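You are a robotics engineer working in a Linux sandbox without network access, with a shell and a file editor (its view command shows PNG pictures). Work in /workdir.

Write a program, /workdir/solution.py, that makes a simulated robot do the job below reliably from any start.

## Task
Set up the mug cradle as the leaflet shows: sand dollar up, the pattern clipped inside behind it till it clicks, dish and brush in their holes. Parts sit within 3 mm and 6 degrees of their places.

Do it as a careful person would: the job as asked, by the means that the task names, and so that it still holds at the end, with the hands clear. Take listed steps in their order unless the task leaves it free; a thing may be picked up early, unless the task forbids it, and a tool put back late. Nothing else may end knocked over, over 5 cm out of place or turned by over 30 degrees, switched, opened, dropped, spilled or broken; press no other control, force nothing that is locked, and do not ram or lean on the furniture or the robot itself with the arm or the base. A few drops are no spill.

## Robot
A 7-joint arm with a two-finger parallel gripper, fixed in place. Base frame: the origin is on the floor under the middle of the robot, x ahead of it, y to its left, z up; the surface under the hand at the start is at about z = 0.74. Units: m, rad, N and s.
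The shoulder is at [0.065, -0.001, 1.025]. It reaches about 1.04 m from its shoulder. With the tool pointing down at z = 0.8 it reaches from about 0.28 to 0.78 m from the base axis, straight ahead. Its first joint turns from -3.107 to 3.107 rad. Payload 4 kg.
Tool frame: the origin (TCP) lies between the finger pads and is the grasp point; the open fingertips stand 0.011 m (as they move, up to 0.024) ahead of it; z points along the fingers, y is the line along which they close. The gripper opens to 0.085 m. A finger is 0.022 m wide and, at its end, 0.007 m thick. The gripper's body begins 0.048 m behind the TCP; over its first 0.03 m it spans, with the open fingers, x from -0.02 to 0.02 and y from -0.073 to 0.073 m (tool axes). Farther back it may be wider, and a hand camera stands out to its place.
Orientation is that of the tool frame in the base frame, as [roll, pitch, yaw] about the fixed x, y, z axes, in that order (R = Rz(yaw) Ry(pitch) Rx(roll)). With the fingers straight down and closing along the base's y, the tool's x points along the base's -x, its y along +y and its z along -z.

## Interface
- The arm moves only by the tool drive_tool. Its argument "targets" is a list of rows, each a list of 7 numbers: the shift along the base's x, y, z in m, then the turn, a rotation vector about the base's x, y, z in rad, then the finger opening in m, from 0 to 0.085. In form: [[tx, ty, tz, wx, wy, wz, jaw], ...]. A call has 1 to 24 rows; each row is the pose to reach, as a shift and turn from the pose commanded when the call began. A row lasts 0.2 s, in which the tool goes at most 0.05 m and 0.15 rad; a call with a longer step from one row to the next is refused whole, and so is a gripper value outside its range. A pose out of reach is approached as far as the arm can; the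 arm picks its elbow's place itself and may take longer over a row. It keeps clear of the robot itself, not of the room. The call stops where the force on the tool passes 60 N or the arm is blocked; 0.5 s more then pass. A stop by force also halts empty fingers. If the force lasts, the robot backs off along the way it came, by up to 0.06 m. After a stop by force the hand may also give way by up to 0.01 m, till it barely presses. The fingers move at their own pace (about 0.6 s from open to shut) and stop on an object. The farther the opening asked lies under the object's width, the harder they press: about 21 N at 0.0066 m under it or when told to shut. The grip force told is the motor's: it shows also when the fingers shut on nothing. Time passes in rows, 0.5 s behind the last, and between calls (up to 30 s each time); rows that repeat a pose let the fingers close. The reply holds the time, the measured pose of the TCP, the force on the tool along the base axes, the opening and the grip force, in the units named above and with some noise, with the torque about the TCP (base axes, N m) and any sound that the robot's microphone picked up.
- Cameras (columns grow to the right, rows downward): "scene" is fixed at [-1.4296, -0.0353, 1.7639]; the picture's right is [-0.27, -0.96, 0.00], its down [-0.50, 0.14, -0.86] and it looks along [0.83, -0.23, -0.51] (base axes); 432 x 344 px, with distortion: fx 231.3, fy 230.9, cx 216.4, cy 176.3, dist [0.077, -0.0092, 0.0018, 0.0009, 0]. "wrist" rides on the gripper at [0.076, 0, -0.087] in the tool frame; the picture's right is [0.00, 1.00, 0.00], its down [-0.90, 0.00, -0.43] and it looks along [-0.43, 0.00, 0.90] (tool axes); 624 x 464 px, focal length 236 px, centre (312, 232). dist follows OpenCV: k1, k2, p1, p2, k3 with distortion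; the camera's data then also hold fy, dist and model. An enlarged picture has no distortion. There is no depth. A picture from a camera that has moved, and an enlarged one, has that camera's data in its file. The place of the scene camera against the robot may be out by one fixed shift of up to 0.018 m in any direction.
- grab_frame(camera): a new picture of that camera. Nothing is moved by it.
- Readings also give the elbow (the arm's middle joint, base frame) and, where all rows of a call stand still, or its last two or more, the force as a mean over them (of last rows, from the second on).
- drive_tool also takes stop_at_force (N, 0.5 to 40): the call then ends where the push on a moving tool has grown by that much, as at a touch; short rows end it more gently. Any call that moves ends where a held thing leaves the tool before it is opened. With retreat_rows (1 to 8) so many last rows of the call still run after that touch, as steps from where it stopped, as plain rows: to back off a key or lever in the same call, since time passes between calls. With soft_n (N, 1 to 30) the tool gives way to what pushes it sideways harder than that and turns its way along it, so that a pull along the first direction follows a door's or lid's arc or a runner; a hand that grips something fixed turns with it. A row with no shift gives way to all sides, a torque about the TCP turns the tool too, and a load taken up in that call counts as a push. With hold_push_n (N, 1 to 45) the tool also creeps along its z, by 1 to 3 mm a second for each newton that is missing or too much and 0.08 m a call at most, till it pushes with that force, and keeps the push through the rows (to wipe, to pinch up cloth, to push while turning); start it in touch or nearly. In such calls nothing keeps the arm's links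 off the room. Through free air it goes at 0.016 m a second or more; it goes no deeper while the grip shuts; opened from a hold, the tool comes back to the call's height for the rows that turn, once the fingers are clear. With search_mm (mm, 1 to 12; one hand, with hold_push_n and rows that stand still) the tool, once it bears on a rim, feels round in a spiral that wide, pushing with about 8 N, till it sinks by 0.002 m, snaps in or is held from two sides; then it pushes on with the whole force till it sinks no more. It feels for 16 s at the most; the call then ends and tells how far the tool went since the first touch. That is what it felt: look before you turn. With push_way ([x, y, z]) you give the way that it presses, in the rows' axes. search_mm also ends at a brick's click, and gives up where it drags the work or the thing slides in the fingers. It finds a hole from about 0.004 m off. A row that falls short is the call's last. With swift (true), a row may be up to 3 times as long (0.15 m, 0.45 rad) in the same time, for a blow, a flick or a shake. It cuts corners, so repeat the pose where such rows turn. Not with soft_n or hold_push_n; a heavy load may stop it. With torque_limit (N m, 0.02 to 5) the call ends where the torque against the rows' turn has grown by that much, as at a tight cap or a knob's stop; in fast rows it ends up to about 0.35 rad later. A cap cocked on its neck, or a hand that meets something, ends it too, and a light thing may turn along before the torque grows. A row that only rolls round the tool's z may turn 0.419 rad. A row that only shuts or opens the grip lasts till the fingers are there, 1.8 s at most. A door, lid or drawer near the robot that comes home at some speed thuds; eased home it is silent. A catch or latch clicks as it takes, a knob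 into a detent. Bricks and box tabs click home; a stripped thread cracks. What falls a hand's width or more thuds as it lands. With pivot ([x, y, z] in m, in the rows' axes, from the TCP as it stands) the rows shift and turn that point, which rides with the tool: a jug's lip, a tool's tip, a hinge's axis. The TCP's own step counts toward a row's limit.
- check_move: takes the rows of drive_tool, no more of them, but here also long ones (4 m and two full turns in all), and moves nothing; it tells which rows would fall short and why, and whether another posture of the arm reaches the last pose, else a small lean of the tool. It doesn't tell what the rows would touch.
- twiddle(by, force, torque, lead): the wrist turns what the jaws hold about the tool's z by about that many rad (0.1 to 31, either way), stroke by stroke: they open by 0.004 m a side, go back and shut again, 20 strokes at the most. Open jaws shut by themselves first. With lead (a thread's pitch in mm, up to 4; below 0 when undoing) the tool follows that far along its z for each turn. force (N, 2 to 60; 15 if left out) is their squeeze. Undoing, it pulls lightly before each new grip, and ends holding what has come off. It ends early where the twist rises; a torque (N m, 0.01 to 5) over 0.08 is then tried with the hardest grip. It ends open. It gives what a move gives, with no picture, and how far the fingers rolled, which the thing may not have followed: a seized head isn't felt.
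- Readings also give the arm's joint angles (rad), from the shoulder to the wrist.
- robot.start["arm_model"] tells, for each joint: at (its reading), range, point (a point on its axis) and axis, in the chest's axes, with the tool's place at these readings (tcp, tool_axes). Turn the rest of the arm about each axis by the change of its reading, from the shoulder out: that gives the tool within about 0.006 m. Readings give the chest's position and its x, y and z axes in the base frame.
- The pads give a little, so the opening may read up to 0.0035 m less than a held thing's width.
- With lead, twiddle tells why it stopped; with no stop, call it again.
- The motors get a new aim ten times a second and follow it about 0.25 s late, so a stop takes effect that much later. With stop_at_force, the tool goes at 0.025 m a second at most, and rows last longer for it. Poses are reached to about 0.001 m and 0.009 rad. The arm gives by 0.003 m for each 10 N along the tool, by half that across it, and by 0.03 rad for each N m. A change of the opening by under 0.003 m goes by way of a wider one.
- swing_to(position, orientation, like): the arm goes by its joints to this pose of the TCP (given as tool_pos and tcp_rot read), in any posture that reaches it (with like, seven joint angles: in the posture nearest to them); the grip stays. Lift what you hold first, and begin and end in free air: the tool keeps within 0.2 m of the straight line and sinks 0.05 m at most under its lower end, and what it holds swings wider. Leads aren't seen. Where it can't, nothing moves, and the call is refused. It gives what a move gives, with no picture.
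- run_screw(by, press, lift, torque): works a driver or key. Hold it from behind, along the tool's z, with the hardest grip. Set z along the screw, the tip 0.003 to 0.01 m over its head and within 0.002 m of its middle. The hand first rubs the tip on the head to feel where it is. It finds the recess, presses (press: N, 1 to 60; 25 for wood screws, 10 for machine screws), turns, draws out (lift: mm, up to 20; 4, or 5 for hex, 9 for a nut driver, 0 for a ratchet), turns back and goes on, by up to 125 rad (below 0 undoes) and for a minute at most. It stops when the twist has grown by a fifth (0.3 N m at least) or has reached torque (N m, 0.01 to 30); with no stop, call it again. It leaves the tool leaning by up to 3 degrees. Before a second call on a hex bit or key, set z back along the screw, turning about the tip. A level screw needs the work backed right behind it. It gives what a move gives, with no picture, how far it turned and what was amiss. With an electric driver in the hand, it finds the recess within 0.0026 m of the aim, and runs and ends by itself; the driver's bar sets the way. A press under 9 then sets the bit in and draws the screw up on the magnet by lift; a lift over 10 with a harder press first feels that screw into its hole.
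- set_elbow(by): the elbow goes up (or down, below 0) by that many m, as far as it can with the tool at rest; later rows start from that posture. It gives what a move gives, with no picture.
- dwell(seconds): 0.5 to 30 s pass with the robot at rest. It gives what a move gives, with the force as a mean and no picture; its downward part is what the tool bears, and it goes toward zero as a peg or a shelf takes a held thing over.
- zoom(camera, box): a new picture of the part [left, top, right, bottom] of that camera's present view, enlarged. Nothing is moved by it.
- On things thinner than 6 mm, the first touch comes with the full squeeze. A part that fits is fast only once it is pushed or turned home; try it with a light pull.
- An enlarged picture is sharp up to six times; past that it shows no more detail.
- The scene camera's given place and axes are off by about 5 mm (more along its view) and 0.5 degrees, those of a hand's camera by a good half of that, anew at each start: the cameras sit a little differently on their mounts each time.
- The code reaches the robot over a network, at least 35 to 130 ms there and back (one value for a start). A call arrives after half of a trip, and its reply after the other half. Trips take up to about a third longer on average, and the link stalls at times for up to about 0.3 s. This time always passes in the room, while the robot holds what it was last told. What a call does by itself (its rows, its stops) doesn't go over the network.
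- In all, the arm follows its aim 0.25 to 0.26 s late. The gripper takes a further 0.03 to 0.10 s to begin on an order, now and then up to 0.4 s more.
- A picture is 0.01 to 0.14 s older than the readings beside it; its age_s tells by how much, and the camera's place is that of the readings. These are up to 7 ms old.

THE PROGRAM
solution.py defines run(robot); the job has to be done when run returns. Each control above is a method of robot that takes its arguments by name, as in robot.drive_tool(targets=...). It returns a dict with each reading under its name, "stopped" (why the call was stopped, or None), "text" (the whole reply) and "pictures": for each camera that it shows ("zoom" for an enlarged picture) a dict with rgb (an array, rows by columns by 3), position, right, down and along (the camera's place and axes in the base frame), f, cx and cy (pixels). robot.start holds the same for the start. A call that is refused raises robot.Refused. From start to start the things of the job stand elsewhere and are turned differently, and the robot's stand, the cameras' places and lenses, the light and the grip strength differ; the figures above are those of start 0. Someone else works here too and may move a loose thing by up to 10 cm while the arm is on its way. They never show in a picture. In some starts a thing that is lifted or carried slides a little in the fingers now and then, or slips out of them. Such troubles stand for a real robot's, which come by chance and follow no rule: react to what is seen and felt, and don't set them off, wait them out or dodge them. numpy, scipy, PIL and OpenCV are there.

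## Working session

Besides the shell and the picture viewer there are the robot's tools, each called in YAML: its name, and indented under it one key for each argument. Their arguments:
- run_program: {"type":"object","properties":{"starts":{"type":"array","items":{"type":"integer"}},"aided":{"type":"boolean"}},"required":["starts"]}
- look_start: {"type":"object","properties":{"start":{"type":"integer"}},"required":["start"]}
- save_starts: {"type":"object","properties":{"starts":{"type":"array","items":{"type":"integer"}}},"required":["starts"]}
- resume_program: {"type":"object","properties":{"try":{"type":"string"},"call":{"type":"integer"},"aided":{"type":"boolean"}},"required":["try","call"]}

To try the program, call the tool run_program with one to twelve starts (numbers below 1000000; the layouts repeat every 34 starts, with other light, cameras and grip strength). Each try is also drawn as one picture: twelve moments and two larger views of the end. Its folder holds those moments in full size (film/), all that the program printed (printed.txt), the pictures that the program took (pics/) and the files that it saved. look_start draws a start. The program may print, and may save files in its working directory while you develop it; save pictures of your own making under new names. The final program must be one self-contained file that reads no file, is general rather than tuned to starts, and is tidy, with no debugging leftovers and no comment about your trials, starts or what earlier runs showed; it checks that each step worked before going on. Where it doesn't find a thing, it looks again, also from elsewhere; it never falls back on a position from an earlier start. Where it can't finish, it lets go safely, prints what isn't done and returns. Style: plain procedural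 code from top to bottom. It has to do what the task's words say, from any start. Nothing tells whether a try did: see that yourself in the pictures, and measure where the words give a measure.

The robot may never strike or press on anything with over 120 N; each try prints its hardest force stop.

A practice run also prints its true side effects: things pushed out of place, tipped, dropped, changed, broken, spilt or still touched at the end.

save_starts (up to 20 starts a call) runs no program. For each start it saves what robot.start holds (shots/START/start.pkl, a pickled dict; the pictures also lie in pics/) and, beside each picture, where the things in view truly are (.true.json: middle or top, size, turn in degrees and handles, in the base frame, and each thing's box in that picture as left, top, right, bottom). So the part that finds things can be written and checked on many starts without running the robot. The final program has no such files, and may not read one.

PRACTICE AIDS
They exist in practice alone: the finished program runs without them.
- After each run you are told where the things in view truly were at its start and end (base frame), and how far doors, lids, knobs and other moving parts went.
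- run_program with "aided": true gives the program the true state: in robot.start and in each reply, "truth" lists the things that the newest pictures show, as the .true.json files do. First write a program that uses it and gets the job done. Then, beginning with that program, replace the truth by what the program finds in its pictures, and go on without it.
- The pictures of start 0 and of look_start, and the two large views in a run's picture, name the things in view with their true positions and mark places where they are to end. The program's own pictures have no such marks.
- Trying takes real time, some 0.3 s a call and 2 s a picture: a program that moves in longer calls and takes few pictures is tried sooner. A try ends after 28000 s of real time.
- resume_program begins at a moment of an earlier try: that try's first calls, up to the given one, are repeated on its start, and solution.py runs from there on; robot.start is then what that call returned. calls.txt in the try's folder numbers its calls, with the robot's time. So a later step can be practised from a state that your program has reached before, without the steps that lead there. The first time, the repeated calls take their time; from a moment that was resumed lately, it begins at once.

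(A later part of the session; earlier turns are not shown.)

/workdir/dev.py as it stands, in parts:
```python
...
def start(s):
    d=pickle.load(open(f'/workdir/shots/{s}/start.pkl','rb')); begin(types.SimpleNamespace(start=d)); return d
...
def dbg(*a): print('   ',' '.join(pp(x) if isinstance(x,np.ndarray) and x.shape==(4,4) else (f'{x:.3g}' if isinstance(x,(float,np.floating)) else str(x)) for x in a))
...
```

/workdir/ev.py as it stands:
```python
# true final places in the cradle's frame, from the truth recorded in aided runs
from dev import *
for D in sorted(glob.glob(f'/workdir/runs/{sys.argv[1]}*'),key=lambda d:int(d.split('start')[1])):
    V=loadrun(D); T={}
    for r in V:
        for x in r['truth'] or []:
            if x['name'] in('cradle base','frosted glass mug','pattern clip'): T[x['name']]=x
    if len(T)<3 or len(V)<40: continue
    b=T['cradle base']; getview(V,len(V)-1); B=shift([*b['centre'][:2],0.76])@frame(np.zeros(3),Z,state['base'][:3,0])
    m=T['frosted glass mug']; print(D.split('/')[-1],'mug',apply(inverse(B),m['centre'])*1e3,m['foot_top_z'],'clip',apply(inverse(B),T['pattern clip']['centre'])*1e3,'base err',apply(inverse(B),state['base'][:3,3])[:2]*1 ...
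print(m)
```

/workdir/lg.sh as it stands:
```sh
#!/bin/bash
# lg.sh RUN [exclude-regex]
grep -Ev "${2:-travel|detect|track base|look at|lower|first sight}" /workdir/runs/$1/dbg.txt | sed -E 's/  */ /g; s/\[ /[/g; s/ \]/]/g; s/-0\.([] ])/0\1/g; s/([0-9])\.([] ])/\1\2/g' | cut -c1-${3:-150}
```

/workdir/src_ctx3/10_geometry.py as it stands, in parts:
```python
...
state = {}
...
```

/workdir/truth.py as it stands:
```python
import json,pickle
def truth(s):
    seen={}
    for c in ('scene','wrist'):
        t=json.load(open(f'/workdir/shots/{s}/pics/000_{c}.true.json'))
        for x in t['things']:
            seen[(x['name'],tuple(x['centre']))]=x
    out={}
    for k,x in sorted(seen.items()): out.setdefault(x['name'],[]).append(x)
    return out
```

run_program:
  starts: [3,8,9,12,13,16,24,26]
  aided: true

```text
start 3: the program ran to its end; ended at 148 s after 70 calls; force stops 0; side effects: none; picture: runs/031_start3/film.png
truly, at the start (base frame, m): cradle base middle [0.347, 0.404, 0.75], turned -51.0 degrees; notched saddle middle [0.123, 0.707, 0.779], turned -44.0 degrees; red peg middle [0.178, 0.569, 0.787], turned -44.0 degrees; notched saddle middle [0.166, 0.665, 0.779], turned -44.0 degrees; red peg middle [0.262, 0.655, 0.787], turned -44.0 degrees; frosted glass mug middle [0.602, 0.282, 0.805], turned -31.0 degrees; paint dish middle [0.552, 0.18, 0.77], turned -51.0 degrees; chubby blue brush middle [0.612, 0.113, 0.821], turned -51.0 degrees; pattern clip middle [0.753, 0.244, 0.816], turned -51.0 degrees; cradle parts board middle [0.173, 0.658, 0.749], turned -44.0 degrees
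truly, at the end (base frame, m): cradle base middle [0.347, 0.404, 0.75], turned -51.0 degrees; notched saddle middle [0.123, 0.707, 0.779], turned -44.0 degrees; red peg middle [0.178, 0.569, 0.787], turned -44.0 degrees; notched saddle middle [0.316, 0.407, 0.766], turned 177.0 degrees; red peg middle [0.262, 0.655, 0.787], turned -44.0 degrees; frosted glass mug middle [0.602, 0.282, 0.805], turned -31.0 degrees; paint dish middle [0.552, 0.18, 0.77], turned -51.0 degrees; chubby blue brush middle [0.612, 0.113, 0.821], turned -51.0 degrees; pattern clip middle [0.753, 0.244, 0.816], turned -51.0 degrees; cradle parts board middle [0.173, 0.658, 0.749], turned -44.0 degrees
truly, parts that move: curing oven door turns from 0 (shut) to 88 (open) degrees: -0 at the start, -0 to -0 on the way, -0 at the end
not done: ['rear saddle', 'front saddle', 'foot peg', 'handle peg', 'mug', 'clip', 'dish', 'brush']

start 8: the program ran to its end; ended at 435 s after 263 calls; force stops 0; side effects: none; picture: runs/031_start8/film.png
truly, at the start (base frame, m): cradle base middle [0.411, 0.453, 0.75], turned 132.0 degrees; notched saddle middle [0.113, 0.733, 0.779], turned -51.0 degrees; red peg middle [0.151, 0.59, 0.787], turned -51.0 degrees; notched saddle middle [0.151, 0.686, 0.779], turned -51.0 degrees; red peg middle [0.244, 0.666, 0.787], turned -51.0 degrees; frosted glass mug middle [0.6, 0.293, 0.805], turned -22.0 degrees; paint dish middle [0.567, 0.183, 0.77], turned -42.0 degrees; chubby blue brush middle [0.637, 0.126, 0.821], turned -42.0 degrees; pattern clip middle [0.755, 0.279, 0.816], turned -42.0 degrees; cradle parts board middle [0.157, 0.679, 0.749], turned -51.0 degrees
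truly, at the end (base frame, m): cradle base middle [0.411, 0.453, 0.75], turned 132.0 degrees; notched saddle middle [0.419, 0.463, 0.784], turned 132.0 degrees; red peg middle [0.482, 0.393, 0.791], turned -99.0 degrees; notched saddle middle [0.455, 0.423, 0.784], turned 132.0 degrees; red peg middle [0.366, 0.388, 0.791], turned -101.0 degrees; frosted glass mug middle [0.429, 0.421, 0.837], turned 42.0 degrees; paint dish middle [0.388, 0.551, 0.762], turned 30.0 degrees; chubby blue brush middle [0.3, 0.485, 0.825], turned 47.0 degrees; pattern clip middle [0.431, 0.449, 0.89], turned 42.0 degrees; mug board middle [0.627, 0.25, 0.789], turned -42.0 degrees
not done: []

start 9: the program ran to its end; ended at 252 s after 168 calls; force stops 0; side effects: none; picture: runs/031_start9/film.png
truly, at the start (base frame, m): cradle base middle [0.468, 0.07, 0.75], turned -90.0 degrees; notched saddle middle [0.44, 0.471, 0.779], turned -78.0 degrees; red peg middle [0.408, 0.327, 0.787], turned -78.0 degrees; notched saddle middle [0.452, 0.413, 0.779], turned -78.0 degrees; red peg middle [0.526, 0.351, 0.787], turned -78.0 degrees; frosted glass mug middle [0.527, -0.176, 0.805], turned 174.0 degrees; paint dish middle [0.391, -0.219, 0.77], turned -86.0 degrees; chubby blue brush middle [0.402, -0.308, 0.821], turned -86.0 degrees; pattern clip middle [0.593, -0.28, 0.816], turned -86.0 degrees; mug board middle [0.481, -0.213, 0.789], turned -86.0 degrees
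truly, at the end (base frame, m): cradle base middle [0.468, 0.07, 0.75], turned -90.0 degrees; notched saddle middle [0.456, 0.07, 0.783], turned -90.0 degrees; red peg middle [0.456, 0.162, 0.791], turned -89.0 degrees; notched saddle middle [0.456, 0.123, 0.783], turned -90.0 degrees; red peg middle [0.545, 0.088, 0.791], turned -128.0 degrees; frosted glass mug middle [0.477, 0.103, 0.837], turned -180.0 degrees; paint dish middle [0.391, -0.219, 0.77], turned -86.0 degrees; chubby blue brush middle [0.402, -0.308, 0.821], turned -86.0 degrees; mug board middle [0.481, -0.213, 0.789], turned -86.0 degrees; leaflet middle [0.777, 0.073, 0.873], turned -96.0 degrees
not done: ['handle peg', 'clip', 'dish', 'brush']

start 12: the program ran to its end; ended at 454 s after 273 calls; force stops 0; side effects: none; picture: runs/031_start12/film.png
truly, at the start (base frame, m): cradle base middle [0.332, 0.42, 0.75], turned -127.0 degrees; notched saddle middle [0.0, 0.652, 0.779], turned -33.0 degrees; red peg middle [0.081, 0.529, 0.787], turned -33.0 degrees; notched saddle middle [0.05, 0.62, 0.779], turned -33.0 degrees; red peg middle [0.146, 0.63, 0.787], turned -33.0 degrees; frosted glass mug middle [0.488, 0.233, 0.805], turned -27.0 degrees; paint dish middle [0.446, 0.127, 0.77], turned -47.0 degrees; chubby blue brush middle [0.511, 0.065, 0.821], turned -47.0 degrees; pattern clip middle [0.641, 0.206, 0.816], turned -47.0 degrees; mug board middle [0.512, 0.188, 0.789], turned -47.0 degrees
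truly, at the end (base frame, m): cradle base middle [0.332, 0.42, 0.75], turned -128.0 degrees; notched saddle middle [0.323, 0.427, 0.784], turned -128.0 degrees; red peg middle [0.379, 0.5, 0.791], turned -60.0 degrees; notched saddle middle [0.355, 0.468, 0.783], turned -128.0 degrees; red peg middle [0.404, 0.386, 0.791], turned -41.0 degrees; frosted glass mug middle [0.361, 0.444, 0.837], turned 142.0 degrees; paint dish middle [0.24, 0.381, 0.762], turned 45.0 degrees; chubby blue brush middle [0.321, 0.306, 0.825], turned -35.0 degrees; pattern clip middle [0.334, 0.441, 0.889], turned 142.0 degrees; leaflet middle [0.539, 0.618, 0.873], turned -49.0 degrees; cradle parts board middle [0.059, 0.615, 0.749], turned -32.0 degrees
not done: []

start 13: the program ran to its end; ended at 133 s after 70 calls; force stops 0; side effects: none; picture: runs/031_start13/film.png
truly, at the start (base frame, m): cradle base middle [0.26, 0.391, 0.75], turned 132.0 degrees; notched saddle middle [0.03, 0.711, 0.779], turned -49.0 degrees; red peg middle [0.073, 0.57, 0.787], turned -49.0 degrees; notched saddle middle [0.07, 0.666, 0.779], turned -49.0 degrees; red peg middle [0.164, 0.648, 0.787], turned -49.0 degrees; frosted glass mug middle [0.503, 0.253, 0.805], turned -23.0 degrees; paint dish middle [0.469, 0.144, 0.77], turned -43.0 degrees; chubby blue brush middle [0.539, 0.086, 0.821], turned -43.0 degrees; pattern clip middle [0.658, 0.238, 0.816], turned -43.0 degrees; leaflet middle [0.515, 0.633, 0.873], turned -41.0 degrees; mug board middle [0.53, 0.21, 0.789], turned -43.0 degrees
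truly, at the end (base frame, m): cradle base middle [0.26, 0.391, 0.75], turned 132.0 degrees; notched saddle middle [0.053, 0.74, 0.764], turned -107.0 degrees; notched saddle middle [0.303, 0.361, 0.783], turned -48.0 degrees; red peg middle [0.164, 0.648, 0.787], turned -49.0 degrees; frosted glass mug middle [0.503, 0.253, 0.805], turned -23.0 degrees; paint dish middle [0.469, 0.144, 0.77], turned -43.0 degrees; chubby blue brush middle [0.539, 0.086, 0.821], turned -43.0 degrees; pattern clip middle [0.658, 0.238, 0.816], turned -43.0 degrees; cradle parts board middle [0.076, 0.658, 0.749], turned -49.0 degrees; leaflet middle [0.515, 0.633, 0.873], turned -41.0 degrees
not done: ['front saddle', 'foot peg', 'handle peg', 'mug', 'clip', 'dish', 'brush']

start 16: the program ran to its end; ended at 445 s after 272 calls; force stops 0; side effects: none; picture: runs/031_start16/film.png
truly, at the start (base frame, m): cradle base middle [0.313, 0.377, 0.75], turned -142.0 degrees; notched saddle middle [0.05, 0.649, 0.779], turned -39.0 degrees; red peg middle [0.118, 0.517, 0.787], turned -39.0 degrees; notched saddle middle [0.096, 0.611, 0.779], turned -39.0 degrees; red peg middle [0.193, 0.611, 0.787], turned -39.0 degrees; frosted glass mug middle [0.489, 0.222, 0.805], turned -15.0 degrees; paint dish middle [0.471, 0.109, 0.77], turned -35.0 degrees; chubby blue brush middle [0.547, 0.062, 0.821], turned -35.0 degrees; pattern clip middle [0.644, 0.229, 0.816], turned -35.0 degrees; mug board middle [0.522, 0.183, 0.789], turned -35.0 degrees; leaflet middle [0.545, 0.564, 0.873], turned -40.0 degrees
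truly, at the end (base frame, m): cradle base middle [0.313, 0.377, 0.75], turned -142.0 degrees; notched saddle middle [0.306, 0.387, 0.784], turned -142.0 degrees; red peg middle [0.374, 0.327, 0.791], turned -62.0 degrees; notched saddle middle [0.346, 0.419, 0.783], turned -142.0 degrees; red peg middle [0.378, 0.444, 0.791], turned -61.0 degrees; frosted glass mug middle [0.346, 0.393, 0.837], turned 128.0 degrees; paint dish middle [0.214, 0.361, 0.762], turned 109.0 degrees; chubby blue brush middle [0.273, 0.269, 0.825], turned 44.0 degrees; pattern clip middle [0.319, 0.397, 0.89], turned 128.0 degrees; leaflet middle [0.545, 0.564, 0.873], turned -40.0 degrees; cradle parts board middle [0.104, 0.605, 0.749], turned -39.0 degrees
not done: []

start 24: the program ran to its end; ended at 451 s after 246 calls; force stops 0; side effects: none; picture: runs/031_start24/film.png
truly, at the start (base frame, m): cradle base middle [0.39, 0.422, 0.75], turned -127.0 degrees; notched saddle middle [0.131, 0.73, 0.779], turned -51.0 degrees; red peg middle [0.17, 0.587, 0.787], turned -51.0 degrees; notched saddle middle [0.169, 0.683, 0.779], turned -51.0 degrees; red peg middle [0.263, 0.663, 0.787], turned -51.0 degrees; frosted glass mug middle [0.602, 0.298, 0.805], turned -67.0 degrees; paint dish middle [0.547, 0.165, 0.77], turned -51.0 degrees; chubby blue brush middle [0.608, 0.098, 0.821], turned -51.0 degrees; pattern clip middle [0.748, 0.231, 0.816], turned -51.0 degrees; cradle parts board middle [0.175, 0.675, 0.749], turned -51.0 degrees
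truly, at the end (base frame, m): cradle base middle [0.39, 0.422, 0.75], turned -127.0 degrees; notched saddle middle [0.38, 0.429, 0.784], turned -127.0 degrees; notched saddle middle [0.411, 0.471, 0.783], turned -127.0 degrees; frosted glass mug middle [0.417, 0.444, 0.837], turned 144.0 degrees; paint dish middle [0.547, 0.165, 0.77], turned -51.0 degrees; chubby blue brush middle [0.608, 0.098, 0.821], turned -51.0 degrees; pattern clip middle [0.801, 0.255, 0.758], turned -65.0 degrees; cradle parts board middle [0.175, 0.675, 0.749], turned -51.0 degrees
truly, parts that move: curing oven door turns from 0 (shut) to 88 (open) degrees: -0 at the start, -0 to -0 on the way, -0 at the end
not done: ['clip', 'dish', 'brush']

start 26: the program ran to its end; ended at 466 s after 268 calls; force stops 0; side effects: none; picture: runs/031_start26/film.png
truly, at the start (base frame, m): cradle base middle [0.281, 0.471, 0.75], turned 127.0 degrees; notched saddle middle [0.023, 0.751, 0.779], turned -42.0 degrees; red peg middle [0.083, 0.616, 0.787], turned -42.0 degrees; notched saddle middle [0.068, 0.71, 0.779], turned -42.0 degrees; red peg middle [0.164, 0.705, 0.787], turned -42.0 degrees; frosted glass mug middle [0.504, 0.329, 0.805], turned -33.0 degrees; paint dish middle [0.451, 0.228, 0.77], turned -53.0 degrees; chubby blue brush middle [0.509, 0.159, 0.821], turned -53.0 degrees; pattern clip middle [0.654, 0.286, 0.816], turned -53.0 degrees; cradle parts board middle [0.075, 0.704, 0.749], turned -42.0 degrees
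truly, at the end (base frame, m): cradle base middle [0.282, 0.471, 0.75], turned 127.0 degrees; notched saddle middle [0.291, 0.478, 0.783], turned 127.0 degrees; red peg middle [0.23, 0.41, 0.791], turned -55.0 degrees; notched saddle middle [0.322, 0.437, 0.783], turned 127.0 degrees; red peg middle [0.347, 0.406, 0.791], turned -37.0 degrees; frosted glass mug middle [0.296, 0.438, 0.837], turned 37.0 degrees; chubby blue brush middle [0.174, 0.512, 0.825], turned 54.0 degrees; pattern clip middle [0.301, 0.465, 0.889], turned 37.0 degrees; mug board middle [0.523, 0.282, 0.789], turned -53.0 degrees
truly, parts that move: brown carton back bottom flap turns from 90 (shut) to 0 (open) degrees: 0 at the start, 0 to 0 on the way, 0 at the end
not done: []
```

```bash
cd /workdir && python3 ev.py 031 | head -8 | cut -c1-100; for s in 3 13; do echo == $s; grep -B2 -m1 -E "left the tool" runs/031_start$s/log.txt | cut -c1-110;  ./lg.sh 031_start$s 'travel|detect|track base|look at|first sight|PLAN' 130 | tail -4; done; for s in 9 24; do echo == $s; ./lg.sh 031_start$s 'track base|first sight' 130 | sed -n '/ bed /,$p' | head -32 ; done; grep -h -B1 -A1 "snap" runs/031*/dbg.txt | grep push | cut -c1-80
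```

```text
031_start8 mug [-35.75   8.34  77.  ] [0.775, 0.899] clip [-16.46 -12.05 130.  ] base err [ 0.86 -0.
031_start9 mug [-32.99   9.03  77.  ] [0.775, 0.9] clip [350.11 124.7   56.  ] base err [-0.17 -0.18
031_start12 mug [-36.71   8.34  77.  ] [0.775, 0.899] clip [-17.86 -11.22 129.  ] base err [-0.38  0
031_start16 mug [-35.8    7.98  77.  ] [0.775, 0.899] clip [-17.13 -11.94 130.  ] base err [ 0.12 -0
031_start24 mug [-33.81   8.38  77.  ] [0.775, 0.899] clip [-113.29  428.92   -2.  ] base err [ 0.27
031_start26 mug [-34.73   8.86  77.  ] [0.775, 0.899] clip [-16.29 -11.48 129.  ] base err [0.86 0.4
{'name': 'frosted glass mug', 'centre': [0.296, 0.438, 0.837], 'size': [0.153, 0.112, 0.094], 'yaw':
== 3
24 drive 8  t45.3 p[0.1851, 0.6847, 0.862] F[-0.4, 0.6, 0.0] M[0.0, 0.01, -0.04] o0.0119 g39.1 q[ 1.3  1.  -0.
25 drive 24  t50.7 p[0.2728, 0.4985, 0.9309] F[0.3, 0.1, -0.7] M[-0.02, 0.0, -0.03] o0.0119 g39.2 q[ 1.2  0.7 
26 drive 15  t54.2 p[0.2835, 0.4182, 0.8643] F[1.0, -0.3, -0.9] M[-0.02, -0.01, 0.01] o0.0 g31.3 q[ 1.2  0.8  
[c23 v12] gripped 0.0119 [0.22 0.22 -0.18]
[c25 v12] ! ['heard: thud', 'stopped in row 15: the held thing left the tool; the commanded pose is now the measured one']
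[c26 v12] TROUBLE the rear saddle slipped out of the fingers
[c70 v33] TROUBLE the rear saddle is nowhere in sight
== 13
43 drive 2  t75.8 p[0.0518, 0.7303, 0.7925] F[0.6, -0.3, 1.7] M[-0.09, 0.08, 0.0] o0.0118 g29.2 q[ 1.5  1.2 -0
44 drive 9  t78.1 p[0.0514, 0.7303, 0.862] F[0.2, -0.5, -0.8] M[0.0, -0.04, -0.01] o0.0118 g28.8 q[ 1.5  1.2 -
45 drive 24  t81.1 p[0.1206, 0.6599, 0.942] F[1.4, 0.3, 0.4] M[-0.05, 0.13, 0.02] o0.0 g23.4 q[ 1.4  1.  -0.6 
[c44 v16] ! ['heard: thud', 'stopped in row 12: the held thing left the tool; the commanded pose is now the measured one']
[c45 v16] TROUBLE the front saddle slipped out of the fingers
[c70 v28] TROUBLE the front saddle cannot be gripped as it lies
[c70 v28] TROUBLE the front saddle cannot be gripped as it lies
== 9
[c154 v35] bed [-0.67 1.1 -0.7] [0.8 1.4 -1.7]
[c156 v35] travel 10 0.2 0.003537 [-0.19 0.1 0 1.87 -0.46 1.14 -0.72]
[c158 v36] travel 9 0 0.0567 [0.58 0.18 0 1.85 0.19 1.01 -1.06]
[c160 v37] travel 8 0 0.06399 [1.31 0.41 0 1.83 0.69 1.33 -1.84]
[c162 v38] inspect rear saddle [0 0.5 -0.1] [-0.1 -0.2 -0.3] 0.8889 53
[c162 v38] inspect front saddle [0.1 0 -0.1] [-0.2 -0.2 0.2] 1 46
[c162 v38] inspect foot peg [-0.4 -0.4 -0.2] [-1.2 1.4 0] 0.961 144
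[c162 v38] inspect handle peg [-0.1 -0.1 0.1] [-0.1 0 0] 0.3091 46
[c162 v38] inspect mug [0.6 0 2.8] [-0.1 0.2 -0.1] 0.9692 194
[c162 v38] travel 7 0 0.09592 [1.02 0.29 0 1.85 0.7 1.21 -1.03]
[c164 v39] travel 10 0 0.05572 [0.37 0.29 0 1.67 0.18 1.07 -0.99]
[c166 v40] travel 10 0 0.0475 [-0.34 0.22 0 1.69 -0.45 1.2 -0.74]
[c168 v41] detect handle peg 0.5124 [545.5 88.4 753.5] [0 -0.2 0] 0.7692
[c168 v41] detect handle peg 0.4299 [545.5 88.4 752.1] [0 -0.2 0] 0.7778
[c168 v41] TROUBLE the handle peg cannot be gripped as it lies
[c168 v41] TROUBLE the handle peg cannot be gripped as it lies
== 24
[c157 v35] bed [-0.17 -0.97 3.45] [-1 1 -1.6]
[c159 v35] travel 19 0 0.005718 [0.55 0.42 0 1.45 -0.45 1.13 -0.85]
[c161 v36] travel 10 0 0.03918 [1 0.51 0 1.36 0.11 1.1 -0.55]
[c163 v37] travel 11 0 0.03942 [1.41 0.45 0 1.52 0.62 1.14 -0.16]
[c165 v38] inspect rear saddle [-0.3 0 -0.2] [-0.2 -0.3 0.1] 0.7887 64
[c165 v38] inspect front saddle [-0.1 -0.1 0.1] [-0.3 0.2 -0.2] 0.9697 35
[c165 v38] inspect foot peg [0.3 -0.2 -0.4] [-0.6 -0.3 0] 0.7528 164
[c165 v38] inspect handle peg [0.5 -0.1 0.1] [0.3 0 0] 0.8824 69
[c165 v38] inspect mug [-0.1 -0.2 1.5] [0.2 0 -0.9] 0.9787 138
[c165 v38] travel 12 0 0.04744 [0.7 0.69 0 1.29 0.71 1.05 -0.46]
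[c167 v39] travel 8 0 0.06071 [0.39 0.8 0 0.93 0.09 1.23 -0.46]
[c169 v40] travel 10 0 0.06113 [0.1 0.71 0 1.07 -0.44 1.16 -0.84]
[c171 v41] detect clip 0.8266 [746.7 229.9 837.7] [-6.4 -0.1 -50.8] 0.8937
[c171 v41] detect clip 0.541 [747.5 231.1 820.9] [1 -0.4 -57.5] 0.2101
[c171 v41] PLAN clip 3.731 [0 -13.7 22.9] [-180 64 -90] [0.11 0.73 -0.02 1.72 -2 0.5 -0.75] [0.91 0.24 0 2.1 -0.04 0.47 0.04]
[c171 v41] travel 15 0 0.02502 [0.11 0.73 -0.02 1.72 -2 0.5 -0.75]
[c173 v42] look at clip [0 -1 -0.1] [0 0 -0.2] 0.8365
[c176 v43] look at clip [0.2 -0.3 0] [0 0 -0.1] 0.8687
[c178 v43] gripped 0.0162 [0.09 0.1 -0.19]
[c179 v43] travel 39 0.26 0.0009165 [0.91 0.24 0 2.1 -0.04 0.47 0.03]
[c181 v43] REFUSED swing_to it found no way there; nothing moved
[c182 v43] REFUSED swing_to it found no way there; nothing moved
[c183 v43] REFUSED swing_to it found no way there; nothing moved
[c184 v43] REFUSED swing_to it found no way there; nothing moved
[c184 v43] TROUBLE the place is out of reach
[c184 v43] travel 58 0 0.002998 [0.12 0.7 0 1.72 1.18 -0.51 2.34]
[c188 v44] in hand [0.4 -0.5 -0.2] [0.9 -0.1 -0.3] 0.9244
[c189 v44] ! ['heard: thud']
[c191 v44] travel 15 0 0.0265 [0.09 0.69 0 0.92 2.73 -1.31 2.22]
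[c193 v45] travel 41 0 0.06035 [0.32 0.75 0 0.84 0 1.36 -0.02]
[c200 v46] travel 10 0 0.06365 [0.59 0.65 0 1.04 0.49 1.24 0.45]
[c202 v47] TROUBLE the clip is not where it was
[c182 v51]    push 10.4 11.6 19.48 10.92 [-0.46  0.81 -9.62]
[c183 v51]    push 11.41 13.59 22.71 12.16 [ -0.5    0.35 -10.55]
[c214 v55]    push 8.631 10.37 20.6 9.509 [ 1.08  1.06 -7.01]
[c215 v55]    push 10.96 11.04 21.78 11.27 [ 1.22  0.77 -8.61]
[c174 v50]    push 17.03 13.97 19.22 9.969 [ 1.22  0.68 -8.37]
[c175 v50]    push 18.59 15.41 22.3 11.01 [ 1.44  0.62 -8.85]
[c177 v52]    push 17.08 13.92 18.83 9.343 [ 2.26  0.68 -7.37]
[c178 v52]    push 18.93 15.07 20.97 11.13 [ 2.18  0.19 -8.1 ]
```

```bash
cd /workdir && sed -n '178,191p' runs/031_start24/log.txt | sed -E 's/M\[[^]]*\]//; s/  */ /g' | cut -c1-330; grep -h "push " runs/031_start{8,16}/dbg.txt | grep -v PLAN | sed -E 's/  */ /g' | cut -c1-70
```

```text
178 drive 2 t309.7 p[0.7375, 0.2224, 0.8619] F[-0.4, 0.5, -0.3] o0.0162 g34.7 q[-0.5 1.4 -1.3 1.7 -0.8 -0.5 -1.1] ['mean force: [0.09, 0.1, -0.19]'] install/take/set_jaw/drive
179 drive 8 t311.9 p[0.739, 0.2215, 0.9324] F[0.7, 0.1, 0.3] o0.0162 g35.2 q[-0.5 1.2 -1.2 1.7 -1.1 -0.4 -1.1] run/install/carry/drive
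180 swing 0 t313.8 p[0.7182, 0.2751, 1.0028] F[-0.6, -0.4, 0.6] o0.0162 g34.6 q[-0.4 0.9 -1.1 1.7 -1.4 -0.2 -0.7] carry/come_over/travel/swing
181 swing_to REFUSED it found no way there; nothing moved carry/come_over/travel/swing
182 swing_to REFUSED it found no way there; nothing moved carry/come_over/travel/swing
183 swing_to REFUSED it found no way there; nothing moved carry/come_over/travel/swing
184 swing_to REFUSED it found no way there; nothing moved carry/come_over/travel/swing
185 drive 24 t319.9 p[0.7799, 0.2074, 0.9618] F[0.3, 0.7, 0.0] o0.0162 g34.9 q[-0.2 0.8 -0.6 1.7 -0.3 -0.3 0.4] run/put_back/travel/drive
186 drive 24 t325.3 p[0.7708, 0.223, 0.9651] F[0.8, 0.1, -0.6] o0.0162 g35.2 q[ 0.2 0.7 0. 1.7 0.8 -0.5 1.7] run/put_back/travel/drive
187 drive 12 t328.4 p[0.7377, 0.2229, 0.943] F[0.7, -1.4, -0.4] o0.0162 g34.6 q[ 0.2 0.7 0.2 1.7 1.2 -0.6 2.3] ['mean force: [0.06, 0.13, -0.03]'] run/put_back/travel/drive
188 zoom 0 {'camera': 'wrist', 'box': [124, 63, 512, 351]} run/put_back/look_in_hand/snap
189 drive 24 {'stop_at_force': 3} t331.1 p[0.7372, 0.2216, 0.9236] F[0.2, 0.2, 0.7] o0.0162 g35.0 q[ 0.2 0.7 0.2 1.7 1.1 -0.6 2.3] stopped in row 9: the force on the tool changed by as much as was asked; the commanded pose now lies on the row's line, as far along as the tool got ["stopped in row 9: the force on the tool changed 
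190 drive 2 t332.4 p[0.7372, 0.2216, 0.9238] F[-0.2, 0.2, 0.3] o0.0359 g0.0 q[ 0.2 0.7 0.2 1.7 1.1 -0.6 2.3] ['mean force: [0.08, 0.05, 0.17]', 'heard: thud'] put_back/release/set_jaw/drive
191 drive 8 t334.6 p[0.7393, 0.2256, 0.9909] F[0.3, -0.2, 0.2] o0.0359 g0.0 q[ 0.2 0.6 0.2 1.7 1.4 -0.6 2. ] ['mean force: [0.07, 0.05, 0.46]'] put_back/release/back_off/drive
[c160 v50] push -0.5 1.5 1.388 1.044 [-0.05 0.46 0.65]
[c161 v50] push 1.067 2.933 3.553 1.779 [-0.09 0.64 0.09]
[c162 v50] push 2.866 4.134 5.22 2.632 [ 0.02 0.78 -1.34]
[c163 v50] push 4.651 5.349 6.446 3.478 [ 0.3 0.92 -2.23]
[c172 v52] push 7 9 10.69 5.209 [ 1.47 0.82 -2.99]
[c173 v52] push 8.892 10.11 12.47 5.954 [ 1.53 0.63 -4.12]
[c174 v52] push 10.88 11.12 15.19 6.996 [ 1.84 0.5 -5.3 ]
[c175 v52] push 13.08 11.92 16.06 7.246 [ 1.72 0.66 -5.8 ]
[c176 v52] push 15.4 12.6 17.77 9.072 [ 2.03 0.7 -6.79]
[c177 v52] push 17.08 13.92 18.83 9.343 [ 2.26 0.68 -7.37]
[c178 v52] push 18.93 15.07 20.97 11.13 [ 2.18 0.19 -8.1 ]
[c201 v53] push -0.5 1.5 0.5814 0.8854 [0.17 1.45 0.07]
[c202 v53] push 0.9036 3.096 4.01 2.23 [ 0.6 1.57 -1.07]
[c203 v53] push 2.554 4.446 5.621 3.606 [ 0.76 1.65 -1.66]
[c213 v55] push 7 9 15.13 7.818 [ 0.83 1.04 -5.83]
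[c214 v55] push 8.631 10.37 20.6 9.509 [ 1.08 1.06 -7.01]
[c215 v55] push 10.96 11.04 21.78 11.27 [ 1.22 0.77 -8.61]
```

```bash
cd /workdir && grep -l check_move *.py; grep -h -i -A3 "check_move" runs/*/calls.txt | head -10 | cut -c1-300; python3 - <<'EOF'
import re,glob,numpy as np
np.set_printoptions(precision=1,suppress=True,linewidth=200)
# planned against reached postures at the end of each travel
rows=[]
for D in sorted(glob.glob('/workdir/runs/0[23][16]_*')):
    log=open(D+'/log.txt').read().split('\n')
    for l in open(D+'/dbg.txt'):
        m=re.match(r'\[c(\d+) v\S+ travel (\d+) \S+ \S+ \[(.*)\]',l)
        if not m: continue
        c=int(m[1]); q=np.array(m[3].split(),float); k=c
        while k+1<len(log) and 'travel' in log[k+1].split()[-1:][0:1].__str__(): k+=1
        mm=re.search(r' q\[(.*?)\]',log[k])
        if not mm: continue
        a=np.array(mm[1].split(),float); sw=sum('swing' in x for x in log[c:k+1])
        rows.append((D[-11:],c,q,a,sw))
print(len(rows)); d=np.array([abs(r[3][2]) for r in rows]); print(np.percentile(d,[50,75,90,95,99]))
for r in rows:
    if abs(r[3][2])>0.95 or r[4] or r[2][5]*r[3][5]<0: print(*r)
EOF
python3 -c "
from dev import *
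start(0); print(state['arm']['range'])"
```

```text
863
[0.2 0.4 0.6 0.7 1.2]
/021_start0 8 [ 0.4  0.2  0.   1.8  0.   0.8 -0.1] [ 0.4  0.2  0.   1.8  0.   0.8 -0.1] 1
/021_start0 38 [ 1.6  1.  -0.   0.8  0.2  1.2  2.1] [ 1.6  1.  -0.   0.8  0.3  1.2  2. ] 1
/021_start0 201 [1.2 0.6 0.  1.8 0.  0.8 1.6] [1.2 0.5 0.  1.8 0.  0.8 1.6] 1
/021_start0 216 [ 0.1  0.5  0.   1.6 -0.   1.1  0.7] [ 0.1  0.5 -0.   1.6  0.   1.1  0.7] 1
/021_start0 283 [1.6 0.1 0.  1.8 0.4 1.3 0.6] [ 1.6  0.1 -0.1  1.8  0.4  1.3  0.6] 1
/021_start0 288 [ 0.2 -0.1  0.   2.1 -0.5  1.2 -0.3] [ 0.2 -0.1  0.   2.1 -0.5  1.2 -0.3] 1
/021_start1 9 [-0.5  0.1  0.   1.9 -0.   0.8  0.1] [-0.4  0.1  0.1  1.9 -0.1  0.8  0.1] 1
/021_start1 15 [ 0.8  0.1  0.   1.9  0.1  0.8 -0.1] [ 0.8  0.1 -0.1  1.9  0.1  0.8 -0.2] 1
/021_start1 107 [-0.9  0.2  0.   1.9 -0.5  1.  -0.6] [-0.8  0.2  0.1  1.9 -0.5  1.  -0.5] 1
/021_start1 135 [0.8 0.1 0.  2.  0.5 1.1 0.1] [ 0.7  0.1 -0.2  2.   0.5  1.2  0.1] 1
/021_start1 184 [0.8 0.1 0.  1.9 0.5 1.2 0.7] [ 0.7  0.1 -0.   1.9  0.5  1.2  0.6] 1
/021_start1 195 [-0.2  0.5  0.   1.9 -0.2  0.9 -0.6] [-0.2  0.5  0.   1.9 -0.3  0.9 -0.6] 1
021_start10 8 [ 0.4  0.2  0.   1.8  0.   0.8 -0.1] [ 0.4  0.2  0.   1.8  0.   0.8 -0.1] 1
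021_start10 38 [ 1.7  1.1 -0.   0.8  0.2  1.2  2.1] [ 1.7  1.  -0.   0.8  0.3  1.2  2.1] 1
021_start10 70 [ 1.2  0.6  0.   1.5  0.   1.  -0.4] [ 1.2  0.6 -0.   1.5  0.   1.  -0.4] 1
021_start11 8 [ 0.6  0.1  0.   1.8  0.   0.8 -0.1] [ 0.6  0.1  0.   1.8  0.   0.8 -0.1] 1
021_start11 17 [ 1.7  1.  -0.   0.9  0.2  1.1  2.3] [ 1.6  1.  -0.1  0.9  0.2  1.1  2.3] 1
021_start11 47 [ 1.2  0.6 -0.   1.7  0.3  0.9  1.3] [ 1.2  0.6 -0.   1.7  0.4  0.9  1.3] 1
021_start11 164 [ 0.2  0.6 -0.   2.1  0.9 -0.7 -0.4] [ 0.1  0.6 -0.1  2.1  0.9 -0.6 -0.4] 3
021_start11 174 [1.1 1.  0.  0.7 0.  1.8 0. ] [ 1.1  1.  -0.   0.7  0.   1.8  0. ] 4
021_start12 4 [ 1.1 -0.2  0.   1.8  0.1  1.1 -0.2] [ 1.  -0.2 -0.1  1.8  0.1  1.1 -0.2] 1
021_start12 12 [ 0.4  0.2  0.   1.8  0.   0.8 -0.1] [ 0.4  0.2 -0.   1.7  0.   0.8 -0.1] 1
021_start12 114 [-0.   0.5  0.   2.  -1.1  0.9  2.5] [-0.   0.5 -0.   2.  -1.1  0.9  2.5] 1
021_start13 8 [ 0.5  0.1  0.   1.9  0.   0.8 -0.1] [ 0.5  0.1  0.   1.9  0.   0.8 -0.1] 1
/021_start3 8 [ 0.4  0.2  0.   1.8  0.   0.8 -0.1] [ 0.4  0.2  0.   1.7  0.   0.8 -0.1] 1
/021_start3 41 [ 1.5  1.1 -0.   0.8  0.2  1.1  2.4] [ 1.5  1.1 -0.   0.8  0.2  1.2  2.3] 1
/021_start3 51 [ 0.9  0.7  0.   1.5 -0.1  1.2 -0.2] [ 0.9  0.7  0.   1.5 -0.1  1.2 -0.2] 1
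/021_start5 8 [ 0.3  0.3  0.   1.6  0.   0.9 -0. ] [ 0.3  0.3  0.   1.6  0.   0.9 -0. ] 1
/021_start5 77 [ 1.1  0.7  0.   1.4 -0.3  1.1 -1.1] [ 1.1  0.7 -0.   1.4 -0.3  1.1 -1.1] 1
/021_start5 165 [ 0.1  0.8  0.   1.3 -0.6  0.7  1.1] [ 0.1  0.8  0.   1.3 -0.6  0.7  1.1] 1
/021_start7 9 [-0.2  0.1  0.   1.9 -0.   0.8  0. ] [-0.2  0.1  0.   1.9 -0.   0.8  0. ] 1
/021_start7 15 [ 1.1  0.1  0.   1.8  0.1  0.8 -0.2] [ 1.1  0.1 -0.1  1.8  0.1  0.8 -0.2] 1
/021_start7 41 [ 1.1  1.1 -0.   0.7  0.5  1.2  1.8] [ 1.1  1.1 -0.   0.7  0.6  1.2  1.7] 1
/021_start7 103 [1.2 0.5 0.  1.3 0.5 1.2 0.3] [ 1.2  0.5 -0.   1.3  0.5  1.2  0.3] 2
/021_start7 171 [-0.3  0.9  0.   0.8  0.1  1.6 -2.7] [-0.3  0.9  0.   0.8  0.1  1.6 -2.7] 1
/021_start7 180 [-0.5  0.9  0.   2.  -1.   1.4 -0.2] [-0.5  0.9  0.   2.  -1.   1.4 -0.3] 1
/021_start7 210 [1.1 0.1 0.  1.8 0.5 1.2 0.6] [ 1.   0.1 -0.   1.8  0.5  1.2  0.6] 1
/021_start7 221 [ 0.1  0.4  0.   2.1 -0.4  0.8 -0.9] [ 0.1  0.4  0.   2.1 -0.4  0.8 -0.9] 1
/021_start9 9 [-0.5  0.1  0.   1.9 -0.   0.8  0.1] [-0.4  0.1  0.1  1.9 -0.   0.8  0.1] 1
/021_start9 15 [ 0.8  0.1  0.   1.9  0.1  0.8 -0.1] [ 0.8  0.1 -0.1  1.9  0.1  0.8 -0.2] 1
/021_start9 40 [ 0.8  1.   0.   0.9 -0.2  1.5 -0.6] [ 0.8  1.   0.   0.9 -0.2  1.5 -0.6] 1
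/021_start9 110 [ 0.   0.5 -0.   1.9  0.7  1.1 -2.4] [ 0.   0.5 -0.   1.9  0.7  1.1 -2.4] 1
/021_start9 132 [-0.3  0.2  0.   1.8 -0.4  1.2 -1.2] [-0.3  0.2  0.   1.8 -0.4  1.3 -1.2] 1
/021_start9 137 [0.8 0.1 0.  2.  0.5 1.1 0.1] [ 0.8  0.1 -0.1  2.   0.5  1.2  0.1] 1
/021_start9 140 [-0.   0.4  0.   1.8  0.8  0.9 -0.6] [-0.   0.4  0.   1.8  0.8  0.9 -0.6] 1
/021_start9 186 [0.8 0.1 0.  2.  0.5 1.1 0.1] [ 0.7  0.1 -0.2  2.   0.5  1.2  0.1] 1
/021_start9 210 [-0.7  0.4 -0.   1.6  0.   1.1 -0.5] [-0.7  0.4  0.   1.6  0.   1.1 -0.5] 1
/021_start9 235 [0.8 0.1 0.  2.  0.5 1.1 0.1] [ 0.7  0.1 -0.1  2.   0.5  1.2  0.1] 1
/021_start9 242 [-0.6  0.2  0.   1.7 -0.5  1.2 -0.7] [-0.6  0.2  0.1  1.7 -0.5  1.2 -0.7] 1
/021_start9 249 [1.2 0.4 0.  1.4 0.5 1.3 0.7] [ 1.1  0.4 -0.   1.4  0.5  1.3  0.7] 1
/021_start9 252 [ 0.1  0.2  0.   1.9  0.6  1.1 -0.1] [ 0.2  0.2  0.   1.9  0.6  1.1 -0.2] 1
/021_start9 259 [-0.5  0.1  0.   1.9 -0.4  1.2 -0.7] [-0.4  0.1  0.   1.9 -0.4  1.2 -0.7] 1
/021_start9 264 [0.8 0.1 0.  1.8 0.4 1.2 0.7] [ 0.7  0.1 -0.1  1.8  0.4  1.3  0.7] 1
/021_start9 273 [-0.1  0.3  0.   1.9  0.8  1.2 -1.3] [-0.1  0.3  0.   1.9  0.8  1.2 -1.3] 1
/021_start9 283 [ 0.7 -0.   0.   2.   0.2  1.2 -2. ] [ 0.   0.  -0.7  2.   0.2  1.2 -2. ] 1
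/021_start9 286 [ 1.5 -0.1  0.   2.1  0.4  1.4 -0.4] [ 1.4 -0.1 -0.1  2.1  0.4  1.4 -0.4] 1
026_start11 57 [ 0.9  0.3  0.   1.9  0.7  1.3 -1.4] [ 1.8  0.7  1.5  1.9  0.   1.  -0.6] 0
026_start11 60 [ 0.2  0.3  0.   1.7  0.2  1.1 -1.4] [ 1.1  0.6  1.4  1.7 -0.4  1.2 -0.7] 0
026_start11 62 [-0.6  0.2  0.   1.8 -0.5  1.2 -0.7] [ 0.4  0.3  1.3  1.8 -0.7  1.4 -0.4] 0
/026_start4 101 [ 0.9  0.3  0.   1.8  0.7  1.2 -1. ] [ 1.7  0.6  1.3  1.8  0.1  1.  -0.4] 0
/026_start4 104 [ 0.3  0.3  0.   1.6  0.2  1.1 -1. ] [ 1.   0.5  1.2  1.6 -0.4  1.1 -0.4] 0
/026_start4 106 [-0.4  0.3  0.   1.6 -0.5  1.2 -0.7] [ 0.4  0.4  1.1  1.7 -0.8  1.4 -0.4] 0
/026_start4 108 [ 0.6  0.3  0.   1.6 -0.4  1.4 -1.7] [ 1.4  0.4  1.   1.6 -0.7  1.5 -1.4] 0
/026_start7 9 [-0.2  0.1  0.   1.9 -0.   0.8  0. ] [ 0.8  0.1  1.1  1.9 -0.2  0.8  0.2] 0
/026_start7 12 [ 1.2  0.6  0.   1.6  0.5  1.4 -2. ] [ 1.8  1.   1.3  1.6 -0.3  1.3 -1.2] 0
/026_start7 89 [-0.8  0.3  0.   1.6 -0.5  1.2 -0.7] [-0.1  0.4  1.   1.6 -0.7  1.4 -0.4] 0
/026_start7 103 [ 0.1  0.1  0.   2.   0.7  1.2 -1. ] [ 1.2  0.3  1.4  2.1  0.4  1.  -0.7] 0
/026_start7 106 [-0.6  0.2  0.   1.7  0.2  1.1 -1.3] [ 0.3  0.4  1.3  1.8 -0.3  1.1 -0.8] 0
/026_start7 108 [-1.4  0.2  0.   1.7 -0.4  1.3 -0.6] [-0.6  0.3  1.2  1.7 -0.7  1.5 -0.4] 0
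031_start24 11 [ 1.5  0.9  0.   1.1  0.6  1.5 -1.9] [ 1.9  1.   1.   1.2 -0.2  1.4 -1.4] 0
031_start24 171 [ 0.1  0.7 -0.   1.7 -2.   0.5 -0.8] [-0.5  1.2 -1.2  1.7 -1.1 -0.4 -1. ] 0
031_start24 179 [ 0.9  0.2 -0.   2.1 -0.   0.5  0. ] [ 0.2  0.7  0.2  1.7  1.2 -0.6  2.3] 5
031_start24 193 [ 0.3  0.8 -0.   0.8  0.   1.4 -0. ] [ 0.3  0.7 -0.   0.8  0.   1.4 -0. ] 6
031_start24 243 [1.5 0.5 0.  1.3 0.4 1.6 1.9] [ 0.9  0.7 -1.1  1.3  0.8  1.8  1.5] 0
031_start26 134 [ 0.3  0.6 -0.   2.   0.6 -0.5 -0.3] [ 0.3  0.6 -0.   2.   0.6 -0.5 -0.3] 2
031_start26 143 [ 1.4  0.9 -0.   0.8  0.2  1.6  0.8] [ 1.4  0.9 -0.   0.8  0.3  1.6  0.8] 4
/031_start3 11 [ 1.6  0.8  0.   1.3  0.5  1.5 -1.9] [ 2.1  1.   1.1  1.3 -0.2  1.4 -1.3] 0
/031_start3 65 [ 1.  -0.   0.   2.   0.   0.9 -0.2] [-0.2  0.1 -1.2  2.   0.1  0.9 -0.2] 0
/031_start3 67 [1.5 0.4 0.  1.4 0.4 1.6 1.9] [ 0.9  0.7 -1.1  1.4  0.8  1.8  1.5] 0
/031_start9 9 [-0.5  0.1  0.   1.9 -0.   0.8  0.1] [ 0.4  0.1  1.   1.9 -0.2  0.8  0.2] 0
/031_start9 12 [ 0.9  0.6  0.   1.6  0.5  1.3 -2. ] [ 1.5  0.8  1.1  1.7 -0.1  1.2 -1.4] 0
/031_start9 135 [ 0.   0.5 -0.   1.9  0.7  1.1 -2.4] [ 0.8  0.8  1.2  1.9 -0.2  0.8 -1.5] 0
[[-3.05  3.05]
 [-2.2   2.2 ]
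 [-3.05  3.05]
 [ 0.03  2.53]
 [-3.05  3.05]
 [-2.04  2.04]
 [-3.05  3.05]]
```

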